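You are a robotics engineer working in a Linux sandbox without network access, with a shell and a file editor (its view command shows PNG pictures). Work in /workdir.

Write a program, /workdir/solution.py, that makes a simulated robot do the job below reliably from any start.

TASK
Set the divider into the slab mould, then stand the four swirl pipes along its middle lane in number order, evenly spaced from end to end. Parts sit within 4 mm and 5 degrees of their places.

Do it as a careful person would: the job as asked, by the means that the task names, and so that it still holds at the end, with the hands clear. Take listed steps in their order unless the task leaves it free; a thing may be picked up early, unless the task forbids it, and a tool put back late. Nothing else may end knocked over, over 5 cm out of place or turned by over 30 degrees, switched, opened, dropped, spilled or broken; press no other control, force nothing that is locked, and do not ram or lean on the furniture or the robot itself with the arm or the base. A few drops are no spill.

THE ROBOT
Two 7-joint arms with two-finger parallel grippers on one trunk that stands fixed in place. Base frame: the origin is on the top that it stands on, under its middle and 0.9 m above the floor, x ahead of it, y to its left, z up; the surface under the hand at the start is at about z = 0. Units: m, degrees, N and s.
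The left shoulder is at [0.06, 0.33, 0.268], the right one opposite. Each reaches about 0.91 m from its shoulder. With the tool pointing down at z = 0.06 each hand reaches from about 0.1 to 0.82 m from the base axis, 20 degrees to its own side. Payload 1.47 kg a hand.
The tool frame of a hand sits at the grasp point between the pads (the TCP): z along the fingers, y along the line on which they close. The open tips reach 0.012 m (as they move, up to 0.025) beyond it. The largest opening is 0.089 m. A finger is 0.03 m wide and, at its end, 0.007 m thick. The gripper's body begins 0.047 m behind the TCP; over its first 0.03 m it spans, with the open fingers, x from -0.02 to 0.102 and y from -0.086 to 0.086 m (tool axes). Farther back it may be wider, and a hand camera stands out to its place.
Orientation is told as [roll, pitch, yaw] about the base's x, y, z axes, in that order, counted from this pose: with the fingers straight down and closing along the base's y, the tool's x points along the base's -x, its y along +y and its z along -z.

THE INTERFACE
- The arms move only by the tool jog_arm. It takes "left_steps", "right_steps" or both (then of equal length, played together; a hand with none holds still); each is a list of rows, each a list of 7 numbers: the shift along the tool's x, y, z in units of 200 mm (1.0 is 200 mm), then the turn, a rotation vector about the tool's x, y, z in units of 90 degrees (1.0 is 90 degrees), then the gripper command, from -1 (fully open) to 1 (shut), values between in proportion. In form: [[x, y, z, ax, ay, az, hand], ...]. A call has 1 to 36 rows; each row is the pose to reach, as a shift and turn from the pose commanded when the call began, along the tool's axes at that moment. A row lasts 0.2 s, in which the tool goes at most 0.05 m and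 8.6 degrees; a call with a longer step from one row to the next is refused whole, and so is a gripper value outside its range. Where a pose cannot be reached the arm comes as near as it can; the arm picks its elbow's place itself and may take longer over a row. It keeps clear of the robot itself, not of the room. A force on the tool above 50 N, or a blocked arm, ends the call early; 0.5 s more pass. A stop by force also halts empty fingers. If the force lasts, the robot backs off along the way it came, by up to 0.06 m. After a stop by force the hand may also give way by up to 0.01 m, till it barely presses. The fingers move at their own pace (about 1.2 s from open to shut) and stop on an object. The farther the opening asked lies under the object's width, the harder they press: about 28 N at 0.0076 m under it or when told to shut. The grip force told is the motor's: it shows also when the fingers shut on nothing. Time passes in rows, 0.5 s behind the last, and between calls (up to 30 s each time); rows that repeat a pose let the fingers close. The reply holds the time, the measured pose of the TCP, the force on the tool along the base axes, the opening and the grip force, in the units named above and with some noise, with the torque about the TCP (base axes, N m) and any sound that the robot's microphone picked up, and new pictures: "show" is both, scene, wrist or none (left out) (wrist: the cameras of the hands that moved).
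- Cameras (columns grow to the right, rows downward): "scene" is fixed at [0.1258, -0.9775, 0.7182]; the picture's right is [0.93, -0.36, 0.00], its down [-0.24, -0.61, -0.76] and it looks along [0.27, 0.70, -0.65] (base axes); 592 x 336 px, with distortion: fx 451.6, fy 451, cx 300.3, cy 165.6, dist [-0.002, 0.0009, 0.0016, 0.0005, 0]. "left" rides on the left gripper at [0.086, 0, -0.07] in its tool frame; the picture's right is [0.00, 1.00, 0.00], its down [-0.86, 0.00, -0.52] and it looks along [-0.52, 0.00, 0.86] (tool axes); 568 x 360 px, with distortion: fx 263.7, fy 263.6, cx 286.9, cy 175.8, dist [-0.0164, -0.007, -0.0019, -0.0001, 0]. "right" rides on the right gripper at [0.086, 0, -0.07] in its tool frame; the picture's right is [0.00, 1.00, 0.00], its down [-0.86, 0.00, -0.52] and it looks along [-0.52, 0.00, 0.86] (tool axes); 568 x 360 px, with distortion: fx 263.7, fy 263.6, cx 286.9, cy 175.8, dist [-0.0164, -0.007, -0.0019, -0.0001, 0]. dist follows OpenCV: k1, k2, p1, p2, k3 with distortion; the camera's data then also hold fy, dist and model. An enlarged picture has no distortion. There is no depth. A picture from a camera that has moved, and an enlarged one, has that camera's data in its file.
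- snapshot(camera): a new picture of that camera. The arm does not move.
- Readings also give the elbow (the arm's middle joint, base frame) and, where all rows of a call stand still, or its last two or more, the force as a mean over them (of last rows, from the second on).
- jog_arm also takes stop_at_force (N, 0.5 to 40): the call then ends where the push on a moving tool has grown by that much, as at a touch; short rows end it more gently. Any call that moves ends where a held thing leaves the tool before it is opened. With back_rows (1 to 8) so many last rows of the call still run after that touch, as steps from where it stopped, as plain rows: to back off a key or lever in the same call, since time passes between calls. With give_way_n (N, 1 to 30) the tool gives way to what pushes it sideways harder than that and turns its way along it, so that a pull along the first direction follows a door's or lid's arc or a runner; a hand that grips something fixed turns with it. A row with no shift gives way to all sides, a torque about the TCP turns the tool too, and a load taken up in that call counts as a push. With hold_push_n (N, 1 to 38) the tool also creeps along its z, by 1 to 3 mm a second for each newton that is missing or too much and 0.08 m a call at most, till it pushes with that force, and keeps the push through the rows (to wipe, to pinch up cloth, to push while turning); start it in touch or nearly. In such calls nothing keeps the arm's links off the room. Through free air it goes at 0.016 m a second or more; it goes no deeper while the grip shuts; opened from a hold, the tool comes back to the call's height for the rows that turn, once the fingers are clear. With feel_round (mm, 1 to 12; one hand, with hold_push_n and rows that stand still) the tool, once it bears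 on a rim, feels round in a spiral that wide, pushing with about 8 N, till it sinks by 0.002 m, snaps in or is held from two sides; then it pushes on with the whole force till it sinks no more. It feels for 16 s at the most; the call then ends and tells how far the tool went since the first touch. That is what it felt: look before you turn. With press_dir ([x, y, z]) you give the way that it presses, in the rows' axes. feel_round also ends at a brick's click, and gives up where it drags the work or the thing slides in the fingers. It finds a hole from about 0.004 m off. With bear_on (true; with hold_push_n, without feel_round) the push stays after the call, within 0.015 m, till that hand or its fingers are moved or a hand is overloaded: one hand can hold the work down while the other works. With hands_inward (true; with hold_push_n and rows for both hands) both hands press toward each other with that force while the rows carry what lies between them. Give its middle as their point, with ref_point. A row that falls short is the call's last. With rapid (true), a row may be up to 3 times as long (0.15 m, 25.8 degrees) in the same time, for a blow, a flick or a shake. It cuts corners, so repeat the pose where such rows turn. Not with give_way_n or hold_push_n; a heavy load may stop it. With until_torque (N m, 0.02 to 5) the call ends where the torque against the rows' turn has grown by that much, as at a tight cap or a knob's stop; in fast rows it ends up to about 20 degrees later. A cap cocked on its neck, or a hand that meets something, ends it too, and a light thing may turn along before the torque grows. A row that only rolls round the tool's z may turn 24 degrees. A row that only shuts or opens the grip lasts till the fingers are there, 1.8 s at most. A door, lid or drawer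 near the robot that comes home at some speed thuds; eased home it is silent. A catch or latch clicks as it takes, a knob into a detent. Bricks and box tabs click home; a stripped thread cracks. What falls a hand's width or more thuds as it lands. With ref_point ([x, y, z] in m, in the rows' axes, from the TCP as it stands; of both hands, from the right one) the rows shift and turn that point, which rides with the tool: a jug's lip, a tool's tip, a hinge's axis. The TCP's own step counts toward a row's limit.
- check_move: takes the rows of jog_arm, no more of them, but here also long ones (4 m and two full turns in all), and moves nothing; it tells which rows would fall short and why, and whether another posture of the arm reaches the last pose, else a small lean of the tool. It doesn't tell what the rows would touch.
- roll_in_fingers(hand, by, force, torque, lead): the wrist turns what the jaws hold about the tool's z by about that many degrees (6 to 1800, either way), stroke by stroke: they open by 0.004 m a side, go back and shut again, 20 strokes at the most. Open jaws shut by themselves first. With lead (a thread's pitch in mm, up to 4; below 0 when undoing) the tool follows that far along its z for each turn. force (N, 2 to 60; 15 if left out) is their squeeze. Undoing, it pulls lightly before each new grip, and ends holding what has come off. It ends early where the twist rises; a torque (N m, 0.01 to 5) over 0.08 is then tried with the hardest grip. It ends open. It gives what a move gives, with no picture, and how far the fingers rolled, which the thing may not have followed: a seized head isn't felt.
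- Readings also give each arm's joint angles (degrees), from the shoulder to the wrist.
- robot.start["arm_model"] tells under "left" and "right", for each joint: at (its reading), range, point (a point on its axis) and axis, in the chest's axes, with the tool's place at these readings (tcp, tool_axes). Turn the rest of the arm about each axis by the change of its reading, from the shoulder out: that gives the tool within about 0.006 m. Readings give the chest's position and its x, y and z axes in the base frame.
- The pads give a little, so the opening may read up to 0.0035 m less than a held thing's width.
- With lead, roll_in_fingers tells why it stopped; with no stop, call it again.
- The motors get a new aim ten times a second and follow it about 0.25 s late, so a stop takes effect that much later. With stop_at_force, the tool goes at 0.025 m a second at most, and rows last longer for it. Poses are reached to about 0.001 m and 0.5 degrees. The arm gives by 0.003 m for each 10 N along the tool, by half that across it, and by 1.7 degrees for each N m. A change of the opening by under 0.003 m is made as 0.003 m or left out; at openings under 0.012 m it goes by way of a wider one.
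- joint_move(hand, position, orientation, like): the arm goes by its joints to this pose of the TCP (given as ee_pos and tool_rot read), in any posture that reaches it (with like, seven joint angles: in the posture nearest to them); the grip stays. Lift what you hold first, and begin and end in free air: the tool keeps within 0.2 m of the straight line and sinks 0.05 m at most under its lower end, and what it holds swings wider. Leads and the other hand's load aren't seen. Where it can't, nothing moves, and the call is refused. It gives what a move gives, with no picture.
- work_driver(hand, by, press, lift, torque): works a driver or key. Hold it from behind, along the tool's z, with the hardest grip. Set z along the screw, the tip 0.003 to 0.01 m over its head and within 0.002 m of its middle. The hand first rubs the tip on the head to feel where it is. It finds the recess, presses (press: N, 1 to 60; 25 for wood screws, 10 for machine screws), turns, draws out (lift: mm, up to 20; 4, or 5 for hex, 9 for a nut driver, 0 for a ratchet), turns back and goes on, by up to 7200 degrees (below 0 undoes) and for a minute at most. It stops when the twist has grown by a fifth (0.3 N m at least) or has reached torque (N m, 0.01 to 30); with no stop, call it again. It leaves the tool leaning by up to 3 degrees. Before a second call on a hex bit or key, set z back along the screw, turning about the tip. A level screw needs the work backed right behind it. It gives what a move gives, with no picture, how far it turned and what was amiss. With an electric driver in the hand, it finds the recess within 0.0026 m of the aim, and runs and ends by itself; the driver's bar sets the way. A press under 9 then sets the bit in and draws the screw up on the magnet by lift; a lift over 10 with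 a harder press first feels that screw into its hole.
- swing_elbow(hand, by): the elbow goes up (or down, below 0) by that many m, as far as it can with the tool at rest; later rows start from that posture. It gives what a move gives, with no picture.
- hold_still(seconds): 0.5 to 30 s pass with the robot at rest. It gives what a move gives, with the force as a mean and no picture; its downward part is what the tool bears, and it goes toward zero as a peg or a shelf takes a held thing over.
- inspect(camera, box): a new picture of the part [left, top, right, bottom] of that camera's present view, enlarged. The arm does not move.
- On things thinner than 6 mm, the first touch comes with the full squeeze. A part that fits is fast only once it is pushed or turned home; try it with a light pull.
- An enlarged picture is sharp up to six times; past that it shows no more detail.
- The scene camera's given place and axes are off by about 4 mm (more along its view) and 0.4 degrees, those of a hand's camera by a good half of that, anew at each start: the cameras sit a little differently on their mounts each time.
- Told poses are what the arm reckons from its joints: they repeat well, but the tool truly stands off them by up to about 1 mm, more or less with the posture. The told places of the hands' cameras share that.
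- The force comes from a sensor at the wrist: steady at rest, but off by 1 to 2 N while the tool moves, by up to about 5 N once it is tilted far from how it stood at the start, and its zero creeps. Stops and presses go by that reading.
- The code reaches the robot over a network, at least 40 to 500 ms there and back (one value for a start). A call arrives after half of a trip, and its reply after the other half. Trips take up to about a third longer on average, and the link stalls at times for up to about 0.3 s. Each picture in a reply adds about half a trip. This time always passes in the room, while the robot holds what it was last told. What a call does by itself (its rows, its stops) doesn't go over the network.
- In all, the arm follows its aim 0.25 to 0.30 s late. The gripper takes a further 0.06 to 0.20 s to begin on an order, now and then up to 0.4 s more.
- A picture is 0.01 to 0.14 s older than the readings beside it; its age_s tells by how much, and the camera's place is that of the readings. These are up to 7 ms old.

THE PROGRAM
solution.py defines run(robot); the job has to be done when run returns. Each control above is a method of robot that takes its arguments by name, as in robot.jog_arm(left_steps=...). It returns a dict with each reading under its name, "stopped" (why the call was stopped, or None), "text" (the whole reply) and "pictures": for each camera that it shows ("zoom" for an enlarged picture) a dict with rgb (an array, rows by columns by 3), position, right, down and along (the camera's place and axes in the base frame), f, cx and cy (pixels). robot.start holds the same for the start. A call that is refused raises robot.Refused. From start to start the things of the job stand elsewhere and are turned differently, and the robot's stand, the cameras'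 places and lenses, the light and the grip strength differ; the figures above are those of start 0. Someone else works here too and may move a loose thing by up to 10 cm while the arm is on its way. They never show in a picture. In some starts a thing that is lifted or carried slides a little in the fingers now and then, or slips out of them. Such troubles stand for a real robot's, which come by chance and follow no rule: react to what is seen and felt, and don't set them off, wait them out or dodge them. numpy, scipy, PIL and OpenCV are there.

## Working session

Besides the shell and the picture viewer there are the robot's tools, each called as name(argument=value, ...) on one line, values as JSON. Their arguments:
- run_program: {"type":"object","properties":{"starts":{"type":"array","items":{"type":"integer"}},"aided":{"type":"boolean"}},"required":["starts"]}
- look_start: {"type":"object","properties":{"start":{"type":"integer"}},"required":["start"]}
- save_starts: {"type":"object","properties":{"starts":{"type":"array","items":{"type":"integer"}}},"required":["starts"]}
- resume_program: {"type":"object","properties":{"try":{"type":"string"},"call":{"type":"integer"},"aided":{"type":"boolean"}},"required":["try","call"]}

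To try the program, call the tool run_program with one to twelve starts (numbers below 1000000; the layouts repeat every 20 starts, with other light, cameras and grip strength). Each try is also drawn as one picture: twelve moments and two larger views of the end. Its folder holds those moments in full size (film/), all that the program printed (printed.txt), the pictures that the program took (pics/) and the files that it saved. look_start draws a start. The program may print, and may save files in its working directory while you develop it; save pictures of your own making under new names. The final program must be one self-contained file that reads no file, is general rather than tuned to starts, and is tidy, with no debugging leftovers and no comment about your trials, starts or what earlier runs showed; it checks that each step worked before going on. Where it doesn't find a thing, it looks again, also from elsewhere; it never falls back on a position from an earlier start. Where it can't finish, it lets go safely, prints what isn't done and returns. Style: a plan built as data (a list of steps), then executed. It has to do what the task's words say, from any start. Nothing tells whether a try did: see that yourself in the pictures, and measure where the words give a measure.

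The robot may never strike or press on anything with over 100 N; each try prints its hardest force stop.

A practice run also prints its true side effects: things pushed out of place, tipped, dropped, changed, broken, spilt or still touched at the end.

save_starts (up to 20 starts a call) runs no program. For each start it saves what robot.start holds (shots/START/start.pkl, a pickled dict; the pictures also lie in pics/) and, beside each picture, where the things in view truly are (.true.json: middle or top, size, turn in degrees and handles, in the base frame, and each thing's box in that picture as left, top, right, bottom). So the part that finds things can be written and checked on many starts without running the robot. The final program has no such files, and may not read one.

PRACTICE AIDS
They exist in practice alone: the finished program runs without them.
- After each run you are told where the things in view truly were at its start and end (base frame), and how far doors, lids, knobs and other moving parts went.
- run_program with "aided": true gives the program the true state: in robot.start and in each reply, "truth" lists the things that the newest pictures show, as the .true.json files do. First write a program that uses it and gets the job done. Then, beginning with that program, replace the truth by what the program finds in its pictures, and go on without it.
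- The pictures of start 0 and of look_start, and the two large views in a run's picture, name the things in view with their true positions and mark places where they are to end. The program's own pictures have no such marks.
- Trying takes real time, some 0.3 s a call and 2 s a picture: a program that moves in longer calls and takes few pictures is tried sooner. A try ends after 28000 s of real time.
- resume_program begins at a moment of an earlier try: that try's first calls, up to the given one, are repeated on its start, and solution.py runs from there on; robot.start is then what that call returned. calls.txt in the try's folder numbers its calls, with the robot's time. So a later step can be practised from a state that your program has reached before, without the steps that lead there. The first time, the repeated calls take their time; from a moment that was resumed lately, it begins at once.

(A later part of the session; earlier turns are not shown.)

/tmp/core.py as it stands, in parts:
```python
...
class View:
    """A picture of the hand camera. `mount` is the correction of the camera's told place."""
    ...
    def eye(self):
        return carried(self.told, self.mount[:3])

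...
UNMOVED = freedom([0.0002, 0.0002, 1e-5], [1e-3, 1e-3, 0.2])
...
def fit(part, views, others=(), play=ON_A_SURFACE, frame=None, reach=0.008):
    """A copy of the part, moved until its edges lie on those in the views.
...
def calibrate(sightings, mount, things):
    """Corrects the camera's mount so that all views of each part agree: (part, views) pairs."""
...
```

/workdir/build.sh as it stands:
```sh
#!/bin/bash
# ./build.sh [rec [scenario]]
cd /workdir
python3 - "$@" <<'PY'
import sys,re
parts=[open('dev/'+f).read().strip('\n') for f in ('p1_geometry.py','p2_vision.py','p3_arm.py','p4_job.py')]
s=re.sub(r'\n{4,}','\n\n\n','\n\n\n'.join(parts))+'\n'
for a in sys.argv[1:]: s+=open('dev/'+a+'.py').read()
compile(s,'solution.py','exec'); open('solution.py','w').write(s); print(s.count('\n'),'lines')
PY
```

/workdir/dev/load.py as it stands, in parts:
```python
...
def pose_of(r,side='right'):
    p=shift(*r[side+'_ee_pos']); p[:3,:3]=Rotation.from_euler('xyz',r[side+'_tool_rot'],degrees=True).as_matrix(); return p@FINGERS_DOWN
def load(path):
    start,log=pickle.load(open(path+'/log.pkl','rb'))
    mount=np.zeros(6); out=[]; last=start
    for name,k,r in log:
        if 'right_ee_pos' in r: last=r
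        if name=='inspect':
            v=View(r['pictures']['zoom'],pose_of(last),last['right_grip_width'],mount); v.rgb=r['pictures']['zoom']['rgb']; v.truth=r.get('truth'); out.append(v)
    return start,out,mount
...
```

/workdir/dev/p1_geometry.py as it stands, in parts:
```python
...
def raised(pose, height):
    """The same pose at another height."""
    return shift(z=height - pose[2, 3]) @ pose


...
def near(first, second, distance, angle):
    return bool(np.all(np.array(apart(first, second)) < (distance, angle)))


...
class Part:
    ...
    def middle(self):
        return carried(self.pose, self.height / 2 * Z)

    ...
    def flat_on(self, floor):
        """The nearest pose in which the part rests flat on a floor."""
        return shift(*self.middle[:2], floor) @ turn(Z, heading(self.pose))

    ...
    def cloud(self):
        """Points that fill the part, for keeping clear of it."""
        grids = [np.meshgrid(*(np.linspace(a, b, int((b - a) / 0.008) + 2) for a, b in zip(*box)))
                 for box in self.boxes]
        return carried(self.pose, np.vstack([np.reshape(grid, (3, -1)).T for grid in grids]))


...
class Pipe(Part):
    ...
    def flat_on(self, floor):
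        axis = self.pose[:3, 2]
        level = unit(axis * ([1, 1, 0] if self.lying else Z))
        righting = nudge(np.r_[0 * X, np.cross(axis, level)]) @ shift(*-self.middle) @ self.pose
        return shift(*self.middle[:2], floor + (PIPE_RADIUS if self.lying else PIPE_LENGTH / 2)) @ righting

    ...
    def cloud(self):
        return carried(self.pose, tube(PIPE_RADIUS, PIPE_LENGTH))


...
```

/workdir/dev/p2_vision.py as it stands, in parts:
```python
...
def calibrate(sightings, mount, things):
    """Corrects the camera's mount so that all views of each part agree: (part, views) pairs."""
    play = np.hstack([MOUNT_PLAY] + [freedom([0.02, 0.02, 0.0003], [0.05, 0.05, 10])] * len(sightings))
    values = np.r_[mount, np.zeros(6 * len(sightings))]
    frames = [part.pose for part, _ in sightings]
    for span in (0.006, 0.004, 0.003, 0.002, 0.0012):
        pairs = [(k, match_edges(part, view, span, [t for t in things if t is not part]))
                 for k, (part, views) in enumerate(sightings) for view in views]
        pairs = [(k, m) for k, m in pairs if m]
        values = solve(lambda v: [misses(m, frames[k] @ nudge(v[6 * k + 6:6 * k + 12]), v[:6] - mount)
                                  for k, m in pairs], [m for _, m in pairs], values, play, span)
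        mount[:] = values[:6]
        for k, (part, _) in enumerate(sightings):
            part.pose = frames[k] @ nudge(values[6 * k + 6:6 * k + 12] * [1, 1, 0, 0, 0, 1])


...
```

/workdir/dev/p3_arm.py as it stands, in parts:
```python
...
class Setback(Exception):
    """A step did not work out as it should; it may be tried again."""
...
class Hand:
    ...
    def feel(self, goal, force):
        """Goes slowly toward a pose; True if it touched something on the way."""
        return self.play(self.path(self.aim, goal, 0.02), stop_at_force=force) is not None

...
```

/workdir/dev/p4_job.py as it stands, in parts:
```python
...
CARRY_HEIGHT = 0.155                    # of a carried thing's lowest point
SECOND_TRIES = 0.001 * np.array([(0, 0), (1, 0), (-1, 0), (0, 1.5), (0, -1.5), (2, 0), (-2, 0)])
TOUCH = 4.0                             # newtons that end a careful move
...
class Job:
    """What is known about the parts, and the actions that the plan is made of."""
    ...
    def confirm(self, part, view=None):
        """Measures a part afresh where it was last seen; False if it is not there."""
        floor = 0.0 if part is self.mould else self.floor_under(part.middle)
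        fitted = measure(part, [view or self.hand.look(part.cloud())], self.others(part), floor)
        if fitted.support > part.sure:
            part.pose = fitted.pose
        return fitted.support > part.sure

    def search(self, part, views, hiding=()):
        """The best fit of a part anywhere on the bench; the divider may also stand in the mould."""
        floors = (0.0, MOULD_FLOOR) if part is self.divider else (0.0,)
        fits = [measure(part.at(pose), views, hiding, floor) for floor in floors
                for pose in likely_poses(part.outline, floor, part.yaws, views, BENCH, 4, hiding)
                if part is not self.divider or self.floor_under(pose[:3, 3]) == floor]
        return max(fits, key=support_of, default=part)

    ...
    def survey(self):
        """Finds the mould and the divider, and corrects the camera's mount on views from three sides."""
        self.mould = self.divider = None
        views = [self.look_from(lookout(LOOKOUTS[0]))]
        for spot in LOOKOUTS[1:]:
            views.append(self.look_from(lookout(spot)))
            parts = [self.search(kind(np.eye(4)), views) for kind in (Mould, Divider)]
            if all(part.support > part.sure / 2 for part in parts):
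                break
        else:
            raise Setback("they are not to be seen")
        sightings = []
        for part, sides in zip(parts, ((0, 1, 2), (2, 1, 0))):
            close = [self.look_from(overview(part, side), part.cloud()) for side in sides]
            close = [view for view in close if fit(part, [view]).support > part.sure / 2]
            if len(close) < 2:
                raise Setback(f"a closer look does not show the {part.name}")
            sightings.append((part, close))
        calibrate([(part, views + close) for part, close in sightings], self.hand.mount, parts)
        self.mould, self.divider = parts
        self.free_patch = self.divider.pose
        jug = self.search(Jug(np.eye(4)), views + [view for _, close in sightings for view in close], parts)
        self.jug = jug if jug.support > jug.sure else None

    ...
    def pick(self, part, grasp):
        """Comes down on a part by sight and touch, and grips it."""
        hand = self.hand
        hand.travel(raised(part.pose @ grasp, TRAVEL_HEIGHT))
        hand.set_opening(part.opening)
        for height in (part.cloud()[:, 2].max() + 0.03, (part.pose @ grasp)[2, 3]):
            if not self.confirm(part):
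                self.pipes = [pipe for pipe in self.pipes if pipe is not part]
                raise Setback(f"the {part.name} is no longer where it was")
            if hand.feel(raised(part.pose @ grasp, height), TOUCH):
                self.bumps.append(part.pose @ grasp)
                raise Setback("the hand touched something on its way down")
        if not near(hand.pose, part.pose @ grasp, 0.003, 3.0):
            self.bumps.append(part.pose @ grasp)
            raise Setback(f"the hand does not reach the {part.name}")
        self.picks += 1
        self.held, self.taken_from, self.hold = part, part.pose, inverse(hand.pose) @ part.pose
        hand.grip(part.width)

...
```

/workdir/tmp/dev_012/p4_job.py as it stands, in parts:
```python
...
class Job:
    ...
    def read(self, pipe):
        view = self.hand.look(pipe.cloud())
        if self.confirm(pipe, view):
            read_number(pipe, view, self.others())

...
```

```bash
cd /workdir && python3 - <<'E'
p='dev/p2_vision.py'; s=open(p).read()
s=s.replace("""    frames = [part.pose for part, _ in sightings]
""","""    frames = [part.pose for part, _ in sightings]
""")
p='dev/p4_job.py'; s=open(p).read()
s=s.replace("""        for part, sides in zip(parts, ((0, 1, 2), (2, 1, 0))):
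""","""        for part, sides in zip(parts, ((0, 1, 2), (2, 1, 0))):
            part.pose = part.flat_on(0.0)
""")
open(p,'w').write(s)
E
for s in 104 105 109 101; do sed 's/  */ /g' runs/017_start$s/trace.txt | grep "survey<\|confirm<locate" | cut -c1-135 | head -8; echo; done; sed 's/  */ /g' runs/017_start104/trace.txt | awk '/pick divider/{f=1} f' | cut -c1-150 | head -50
```

```text
[ 11 27.1] fit survey<attempt mould [ 0.2676 -0.4545 0.0385] sup 0.44 moved 3.8 
[ 11 27.1] fit survey<attempt mould [ 0.2675 -0.4518 0.0385] sup 0.59 moved 1.2 
[ 11 27.1] fit survey<attempt mould [ 0.2656 -0.4517 0.0385] sup 0.42 moved 2.8 
[ 22 57.6] fit survey<attempt divider [ 0.4704 -0.5656 0.0443] sup 0.84 moved 2.1 
[ 22 57.6] fit survey<attempt divider [ 0.4704 -0.5641 0.0443] sup 0.66 moved 3.0 
[ 22 57.6] fit survey<attempt divider [ 0.4721 -0.5645 0.0443] sup 0.64 moved 1.8 
[ 24 62.7] fit confirm<locate mould [ 0.2645 -0.4503 0.0363] sup 0.85 moved 2.2 
[ 26 65.6] fit confirm<locate divider [ 0.4716 -0.565 0.05 ] sup 0.45 moved 5.8 

[ 11 26.2] fit survey<attempt mould [ 0.2669 -0.4508 0.0385] sup 0.45 moved 2.2 
[ 11 26.2] fit survey<attempt mould [ 0.2654 -0.4505 0.0385] sup 0.51 moved 2.9 
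[ 11 26.2] fit survey<attempt mould [ 0.2654 -0.4478 0.0385] sup 0.45 moved 2.6 
[ 22 56.2] fit survey<attempt divider [ 0.4706 -0.5661 0.045 ] sup 0.84 moved 3.6 
[ 22 56.2] fit survey<attempt divider [ 0.4695 -0.5634 0.045 ] sup 0.82 moved 2.9 
[ 22 56.2] fit survey<attempt divider [ 0.4727 -0.5621 0.045 ] sup 0.80 moved 0.8 
[ 24 61.3] fit confirm<locate mould [ 0.2644 -0.4494 0.0362] sup 0.90 moved 2.3 
[ 26 64.0] fit confirm<locate divider [ 0.4713 -0.5646 0.0487] sup 0.86 moved 3.7 

[ 11 26.7] fit survey<attempt mould [ 0.2652 -0.4523 0.0385] sup 0.45 moved 3.8 
[ 11 26.7] fit survey<attempt mould [ 0.2669 -0.4487 0.0385] sup 0.48 moved 1.1 
[ 11 26.7] fit survey<attempt mould [ 0.2663 -0.4475 0.0385] sup 0.35 moved 1.2 
[ 22 56.7] fit survey<attempt divider [ 0.4733 -0.5659 0.047 ] sup 0.51 moved 3.1 
[ 22 56.7] fit survey<attempt divider [ 0.4716 -0.5658 0.047 ] sup 0.63 moved 1.4 
[ 22 56.7] fit survey<attempt divider [ 0.4708 -0.5644 0.047 ] sup 0.80 moved 1.0 
[ 24 62.3] fit confirm<locate mould [ 0.2652 -0.4497 0.0385] sup 0.83 moved 0.4 
[ 26 64.9] fit confirm<locate divider [ 0.4719 -0.5648 0.0492] sup 0.80 moved 2.2 

[ 11 29.8] fit survey<attempt mould [ 0.3166 -0.4485 0.0385] sup 0.61 moved 0.3 
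[ 11 29.8] fit survey<attempt mould [ 0.3142 -0.4472 0.0385] sup 0.50 moved 2.5 
[ 11 29.8] fit survey<attempt mould [ 0.3126 -0.4501 0.0385] sup 0.51 moved 4.2 
[ 22 66.5] fit survey<attempt divider [ 0.5204 -0.5649 0.05 ] sup 0.51 moved 4.0 
[ 22 66.5] fit survey<attempt divider [ 0.5208 -0.5651 0.05 ] sup 0.38 moved 3.7 
[ 22 66.5] fit survey<attempt divider [ 0.5235 -0.5656 0.05 ] sup 0.36 moved 1.5 
[ 24 72.3] fit confirm<locate mould [ 0.3151 -0.4506 0.0385] sup 0.90 moved 0.2 
[ 26 75.6] fit confirm<locate divider [ 0.5218 -0.5654 0.05 ] sup 0.82 moved 0.3 

[ 30 73.5] pick divider 
[ 32 75.3] fit confirm<pick divider [ 0.4715 -0.5679 0.05 ] sup 0.89 moved 2.5 
[ 34 79.3] fit confirm<pick divider [ 0.4714 -0.5701 0.05 ] sup 0.94 moved 2.2 
[ 36 85.0] put mould 
[ 39 88.5] fit watch<carry divider [ 0.4705 -0.5704 0.2028] sup 0.89 moved 3.1 
[ 44 96.2] fit watch<line_up divider [ 0.2643 -0.451 0.1413] sup 0.85 moved 0.7 
[ 44 96.2] fit watch<line_up mould [ 0.2645 -0.4503 0.0363] sup 0.75 moved 0.1 
[ 47 97.8] fit watch<line_up divider [ 0.2643 -0.451 0.1405] sup 0.85 moved 0.3 
[ 47 97.8] fit watch<line_up mould [ 0.2644 -0.4502 0.0363] sup 0.77 moved 0.1 
[ 48 100.3] STOP stopped in row 2 (right hand): the force on the tool changed by as muc [0.2653, -0.4499, 0.1439] [0.2, 0.1, -2.8]
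[ 50 100.3] fit watch<line_up divider [ 0.2648 -0.4502 0.1237] sup 0.87 moved 0.4 
[ 54 103.0] fit watch<line_up divider [ 0.2639 -0.4491 0.1411] sup 0.86 moved 0.2 
[ 54 103.0] fit watch<line_up mould [ 0.2645 -0.4504 0.0363] sup 0.74 moved 0.1 
[ 55 105.4] STOP stopped in row 2 (right hand): the force on the tool changed by as muc [0.2651, -0.4485, 0.1441] [0.4, -0.2, -2.5]
[ 57 105.4] fit watch<line_up divider [ 0.2648 -0.4488 0.1243] sup 0.84 moved 0.7 
[ 61 108.2] fit watch<line_up divider [ 0.2636 -0.4511 0.1411] sup 0.84 moved 0.6 
[ 61 108.2] fit watch<line_up mould [ 0.2644 -0.4502 0.0363] sup 0.80 moved 0.1 
[ 64 109.9] fit watch<line_up divider [ 0.2642 -0.4523 0.1411] sup 0.84 moved 0.1 
[ 64 109.9] fit watch<line_up mould [ 0.2645 -0.4504 0.0363] sup 0.79 moved 0.1 
[ 65 112.4] STOP stopped in row 2 (right hand): the force on the tool changed by as muc [0.2649, -0.451, 0.1433] [0.1, 0.4, -2.8]
[ 67 112.4] fit watch<line_up divider [ 0.2647 -0.4512 0.1239] sup 0.85 moved 1.1 
[ 71 115.1] fit watch<line_up divider [ 0.2626 -0.4506 0.1404] sup 0.85 moved 1.4 
[ 71 115.1] fit watch<line_up mould [ 0.2646 -0.4503 0.0363] sup 0.88 moved 0.1 
[ 74 116.7] fit watch<line_up divider [ 0.2629 -0.4501 0.142 ] sup 0.83 moved 1.1 
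[ 74 116.7] fit watch<line_up mould [ 0.2643 -0.4502 0.0363] sup 0.90 moved 0.2 
[ 77 118.2] fit watch<line_up divider [ 0.263 -0.45 0.141] sup 0.85 moved 0.3 
[ 77 118.2] fit watch<line_up mould [ 0.2646 -0.4502 0.0363] sup 0.72 moved 0.1 
[ 78 120.7] STOP stopped in row 2 (right hand): the force on the tool changed by as muc [0.264, -0.4498, 0.1444] [0.5, 0.0, -2.8]
[ 80 120.7] fit watch<line_up divider [ 0.2634 -0.4499 0.1246] sup 0.83 moved 0.6 
[ 84 123.4] fit watch<line_up divider [ 0.2655 -0.4506 0.1409] sup 0.85 moved 0.3 
[ 84 123.4] fit watch<line_up mould [ 0.2644 -0.4504 0.0363] sup 0.88 moved 0.1 
[ 85 125.9] STOP stopped in row 2 (right hand): the force on the tool changed by as muc [0.2667, -0.4497, 0.144] [0.2, 0.3, -2.4]
[ 87 125.9] fit watch<line_up divider [ 0.2663 -0.4497 0.1244] sup 0.80 moved 0.7 
[ 91 128.7] fit watch<line_up divider [ 0.264 -0.4484 0.1409] sup 0.84 moved 0.2 
[ 91 128.7] fit watch<line_up mould [ 0.2645 -0.4504 0.0363] sup 0.88 moved 0.1 
[ 92 131.2] STOP stopped in row 2 (right hand): the force on the tool changed by as muc [0.265, -0.4476, 0.1426] [0.3, 0.2, -2.8]
[ 94 131.2] fit watch<line_up divider [ 0.2641 -0.4474 0.124 ] sup 0.80 moved 1.3 
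[ 94 131.2] fit watch<line_up divider [ 0.2641 -0.4472 0.124 ] sup 0.80 moved 5.0 
[ 94 131.2] fit watch<line_up divider [ 0.2641 -0.4471 0.1241] sup 0.80 moved 9.0 
[ 94 131.2] fit watch<line_up divider [ 0.2641 -0.4469 0.1241] sup 0.80 moved 12.9 
[ 98 134.1] fit watch<line_up divider [ 0.2644 -0.4516 0.1411] sup 0.83 moved 0.7 
[ 98 134.1] fit watch<line_up mould [ 0.2644 -0.4503 0.0363] sup 0.91 moved 0.1 
[ 99 136.5] STOP stopped in row 2 (right hand): the force on the tool changed by as muc [0.2648, -0.4525, 0.1434] [0.4, 0.3, -2.9]
[101 136.5] fit watch<line_up divider [ 0.2645 -0.4528 0.1244] sup 0.79 moved 0.7 
[101 136.5] fit watch<line_up divider [ 0.2645 -0.4528 0.1244] sup 0.79 moved 4.2 
[101 136.5] fit watch<line_up divider [ 0.2645 -0.4529 0.1244] sup 0.79 moved 8.2 
[101 136.5] fit watch<line_up divider [ 0.2645 -0.4529 0.1243] sup 0.79 moved 12.2 
[101 136.5] fit watch<line_up divider [ 0.2645 -0.453 0.1243] sup 0.79 moved 16.2 
[101 136.5] fit watch<line_up divider [ 0.2645 -0.453 0.1243] sup 0.79 moved 20.1 
[101 136.5] fit watch<line_up divider [ 0.2664 -0.454 0.1028] sup 0.11 moved 3.9 
```

```bash
cd /workdir && cat > dev/t20.py <<'E'
from load import *
import glob,time
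for path in sorted(glob.glob('runs/'+sys.argv[1]+'*')):
    start,log=pickle.load(open(path+'/log.pkl','rb')); fits=pickle.load(open(path+'/fits.pkl','rb'))
    mount=np.zeros(6); vs=[]; last=start
    for name,k,r in log:
        if 'right_ee_pos' in r: last=r
        if name=='inspect':
            vs.append(View(r['pictures']['zoom'],pose_of(last),last['right_grip_width'],mount))
            if len(vs)==8: break
    del log
    job=Job.__new__(Job); job.divider=job.mould=None
    parts=[job.search(kind(np.eye(4)),vs[:2]) for kind in (Mould,Divider)]
    z=[p.pose[2,3] for p in parts]
    for p in parts: p.pose=p.flat_on(0.0)
    calibrate([(parts[0],vs[:5]),(parts[1],vs[:2]+vs[5:])],mount,parts)
    m1=mount.copy()
    sup=[fit(parts[0],vs[2:5],reach=0.002,play=UNMOVED).support,fit(parts[1],vs[5:],reach=0.002,play=UNMOVED).support]
    calibrate([(parts[0],vs[:5]),(parts[1],vs[:2]+vs[5:])],mount,parts)
    d=mount-m1
    mount[:]=fits[-1][7]
    old=[fit(parts[0],vs[2:5],reach=0.004).support,fit(parts[1],vs[5:],reach=0.004).support]
    print(path[5:],np.round(np.array(z)*1000,1),np.round(m1[:3]*1000,1),np.round(np.degrees(m1[3:]),2),'again',np.round(d[:3]*1000,1),'sup',np.round(sup,2),'old',np.round(old,2),[np.round(p.middle[:2],4).tolist() for p in parts])
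E
python3 dev/t20.py 017
```

```text
017_start101 [0. 0.] [ 1.  -1.3  2.5] [-0.    0.15 -0.12] again [-0.  0.  0.] sup [0.88 0.89] old [0.88 0.89] [[0.315, -0.4504], [0.522, -0.5651]]
017_start102 [ 0. -0.] [-0.5 -0.9  0.5] [-0.03 -0.24 -0.11] again [ 0.  0. -0.] sup [0.9  0.89] old [0.9  0.89] [[0.2663, -0.4498], [0.4732, -0.5648]]
017_start103 [ 0. -0.] [ 0.1 -1.5  0.9] [-0.08 -0.19  0.32] again [0. 0. 0.] sup [0.89 0.87] old [0.88 0.86] [[0.265, -0.5021], [0.4719, -0.6173]]
017_start104 [-0.  -5.7] [ 1.  -0.2 -5.2] [-0.27 -0.02  0.07] again [-0.  0. -0.] sup [0.84 0.86] old [0.61 0.49] [[0.2645, -0.4502], [0.4716, -0.5651]]
017_start105 [-0. -5.] [ 1.4 -0.5 -4.8] [-0.02 -0.09 -0.04] again [-0. -0.  0.] sup [0.9  0.87] old [0.62 0.67] [[0.2643, -0.4493], [0.4715, -0.5641]]
017_start106 [-0.  0.] [ 1.2 -0.4  1.2] [-0.3   0.06  0.08] again [ 0. -0. -0.] sup [0.89 0.88] old [0.89 0.88] [[0.3155, -0.4495], [0.5226, -0.5646]]
017_start107 [-0.  -6.1] [ 1.8  2.3 -4.4] [-0.07  0.06  0.34] again [ 0. -0.  0.] sup [0.88 0.88] old [0.33 0.21] [[0.2664, -0.4495], [0.4733, -0.5651]]
017_start108 [-0. -2.] [-1.8  2.  -0.8] [-0.38 -0.05 -0.12] again [-0. -0. -0.] sup [0.92 0.87] old [0.89 0.72] [[0.2637, -0.4495], [0.4708, -0.5643]]
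017_start109 [-0. -3.] [-1.4  0.3 -4.3] [-0.07  0.04 -0.27] again [-0.  0. -0.] sup [0.89 0.88] old [0.83 0.85] [[0.2649, -0.4496], [0.4718, -0.5646]]
017_start110 [0. 0.] [-1.9 -2.1  1.4] [ 0.1   0.14 -0.16] again [ 0. -0.  0.] sup [0.91 0.89] old [0.9  0.89] [[0.2659, -0.4507], [0.4727, -0.5657]]
017_start111 [-0. -0.] [ 1.6 -1.5 -2.1] [-0.2  -0.07  0.17] again [-0. -0.  0.] sup [0.9  0.85] old [0.91 0.85] [[0.3142, -0.5003], [0.5211, -0.6159]]
017_start112 [-0. -0.] [-0.4 -2.1 -4.7] [ 0.11 -0.25  0.14] again [-0.  0. -0.] sup [0.89 0.89] old [0.89 0.89] [[0.2658, -0.5006], [0.4733, -0.6146]]
```

```bash
cd /workdir && python3 - <<'E'
p='dev/p4_job.py'; s=open(p).read()
s=s.replace("""        self.mould, self.divider = parts
""","""        if any(fit(part, close, play=UNMOVED, reach=0.002).support < part.sure for part, close in sightings):
            raise Setback("the views from different sides do not agree")
        self.mould, self.divider = parts
""")
a=s.index("        for height in (part.cloud()[:, 2].max() + 0.03"); b=s.index("        self.picks += 1")
s=s[:a]+'''        for least_height in (part.cloud()[:, 2].max() + 0.03, 0.0):
            if not self.confirm(part):
                self.pipes = [pipe for pipe in self.pipes if pipe is not part]
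                raise Setback(f"the {part.name} is no longer where it was")
            goal = part.pose @ grasp
            if hand.feel(raised(goal, max(goal[2, 3], least_height)), TOUCH):
                self.bumps.append(goal)
                raise Setback("the hand touched something on its way down")
        if not near(hand.pose, goal, 0.003, 3.0):
            self.bumps.append(goal)
            raise Setback(f"the hand does not reach the {part.name}")
'''+s[b:]
s=s.replace("[(0, 0), (1, 0), (-1, 0), (0, 1.5), (0, -1.5), (2, 0), (-2, 0)]","[(0, 0), (1.5, 0), (-1.5, 0), (0, 1.5), (0, -1.5), (3, 0), (-3, 0)]")
open(p,'w').write(s)
E
./build.sh rec; sed 's/  */ /g' runs/017_start107/trace.txt | grep -n "put divider\|STOP\|pipe_placed" | cut -c1-170 | sed 's/stopped in row [0-9]* (right hand): //' | head -40
```

```text
1227 lines
35:[ 44 95.2] STOP the force on the tool changed by as muc [0.2648, -0.4497, 0.1406] [0.0, -0.2, -2.4]
40:[ 54 103.6] STOP the force on the tool changed by as muc [0.2646, -0.4494, 0.0753] [0.0, -0.4, -1.8]
310:[268 456.1] put divider 
339:[282 474.4] STOP the force on the tool changed by as muc [0.2673, -0.3566, 0.1201] [0.9, -0.2, 0.6]
345:[289 484.1] fit confirm<pipe_placed pipe [ 0.2675 -0.3589 0.066 ] sup 0.83 moved 4.6 
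352:[295 489.2] fit confirm<pipe_placed pipe [ 0.2674 -0.359 0.066 ] sup 0.83 moved 0.1 
362:[307 504.1] fit confirm<pipe_placed pipe [ 0.2676 -0.3592 0.066 ] sup 0.81 moved 4.8 
372:[319 520.4] fit confirm<pipe_placed pipe [ 0.2676 -0.3588 0.066 ] sup 0.81 moved 4.0 
376:[324 529.2] STOP the force on the tool changed by as muc [0.2697, -0.3568, 0.1302] [1.1, -0.6, 1.1]
383:[334 546.8] fit confirm<pipe_placed pipe [ 0.2675 -0.3588 0.066 ] sup 0.82 moved 2.6 
393:[346 562.0] fit confirm<pipe_placed pipe [ 0.2675 -0.3583 0.066 ] sup 0.82 moved 4.5 
682:[560 919.8] put divider 
722:[574 938.1] STOP the force on the tool changed by as muc [0.2653, -0.4178, 0.1198] [0.9, 0.0, 1.1]
728:[581 943.8] fit confirm<pipe_placed pipe [ 0.2667 -0.4193 0.066 ] sup 0.80 moved 4.5 
735:[587 948.9] fit confirm<pipe_placed pipe [ 0.2666 -0.4196 0.066 ] sup 0.81 moved 0.3 
745:[599 963.4] fit confirm<pipe_placed pipe [ 0.2666 -0.4195 0.066 ] sup 0.82 moved 4.2 
755:[611 980.4] fit confirm<pipe_placed pipe [ 0.2668 -0.4196 0.066 ] sup 0.79 moved 4.1 
765:[623 999.1] fit confirm<pipe_placed pipe [ 0.2668 -0.4194 0.066 ] sup 0.78 moved 4.7 
769:[629 1009.7] put divider 
770:[630 1011.5] STOP the held thing left the tool; the comma [0.2695, -0.4192, 0.1874] [0.6, -0.1, -0.3]
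828:[672 1079.1] fit confirm<pipe_placed pipe [ 0.2691 -0.4176 0.066 ] sup 0.82 moved 2.7 
832:[678 1089.7] put divider 
833:[679 1091.1] STOP the held thing left the tool; the comma [0.2709, -0.4173, 0.1675] [0.7, 0.4, -0.1]
895:[726 1171.2] put divider 
912:[740 1189.8] STOP the force on the tool changed by as muc [0.2659, -0.4803, 0.1218] [0.7, 0.2, 0.0]
918:[747 1195.5] fit confirm<pipe_placed pipe [ 0.2676 -0.4794 0.066 ] sup 0.81 moved 3.9 
925:[753 1200.6] fit confirm<pipe_placed pipe [ 0.2677 -0.4796 0.066 ] sup 0.82 moved 0.2 
935:[765 1215.3] fit confirm<pipe_placed pipe [ 0.2677 -0.4795 0.066 ] sup 0.79 moved 3.2 
939:[771 1226.4] put divider 
990:[786 1244.9] STOP the force on the tool changed by as muc [0.2659, -0.4797, 0.1239] [0.8, 0.5, 0.0]
996:[793 1250.4] fit confirm<pipe_placed pipe [ 0.2684 -0.4776 0.066 ] sup 0.97 moved 4.0 
1003:[799 1255.5] fit confirm<pipe_placed pipe [ 0.2684 -0.4772 0.066 ] sup 0.83 moved 0.5 
1013:[811 1272.7] fit confirm<pipe_placed pipe [ 0.2684 -0.4775 0.066 ] sup 0.90 moved 3.9 
1023:[823 1293.6] fit confirm<pipe_placed pipe [ 0.2686 -0.4773 0.066 ] sup 0.96 moved 4.5 
1033:[835 1312.6] fit confirm<pipe_placed pipe [ 0.2687 -0.4775 0.066 ] sup 0.88 moved 4.3 
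1043:[847 1327.7] fit confirm<pipe_placed pipe [ 0.2687 -0.4775 0.066 ] sup 0.87 moved 3.2 
1053:[859 1344.4] fit confirm<pipe_placed pipe [ 0.2687 -0.4774 0.066 ] sup 0.94 moved 3.3 
1063:[871 1361.6] fit confirm<pipe_placed pipe [ 0.2684 -0.4774 0.066 ] sup 0.96 moved 3.6 
1083:[895 1409.1] put divider 
1125:[912 1430.5] STOP the force on the tool changed by as muc [0.269, -0.5375, 0.1204] [0.4, 0.6, 0.9]
```

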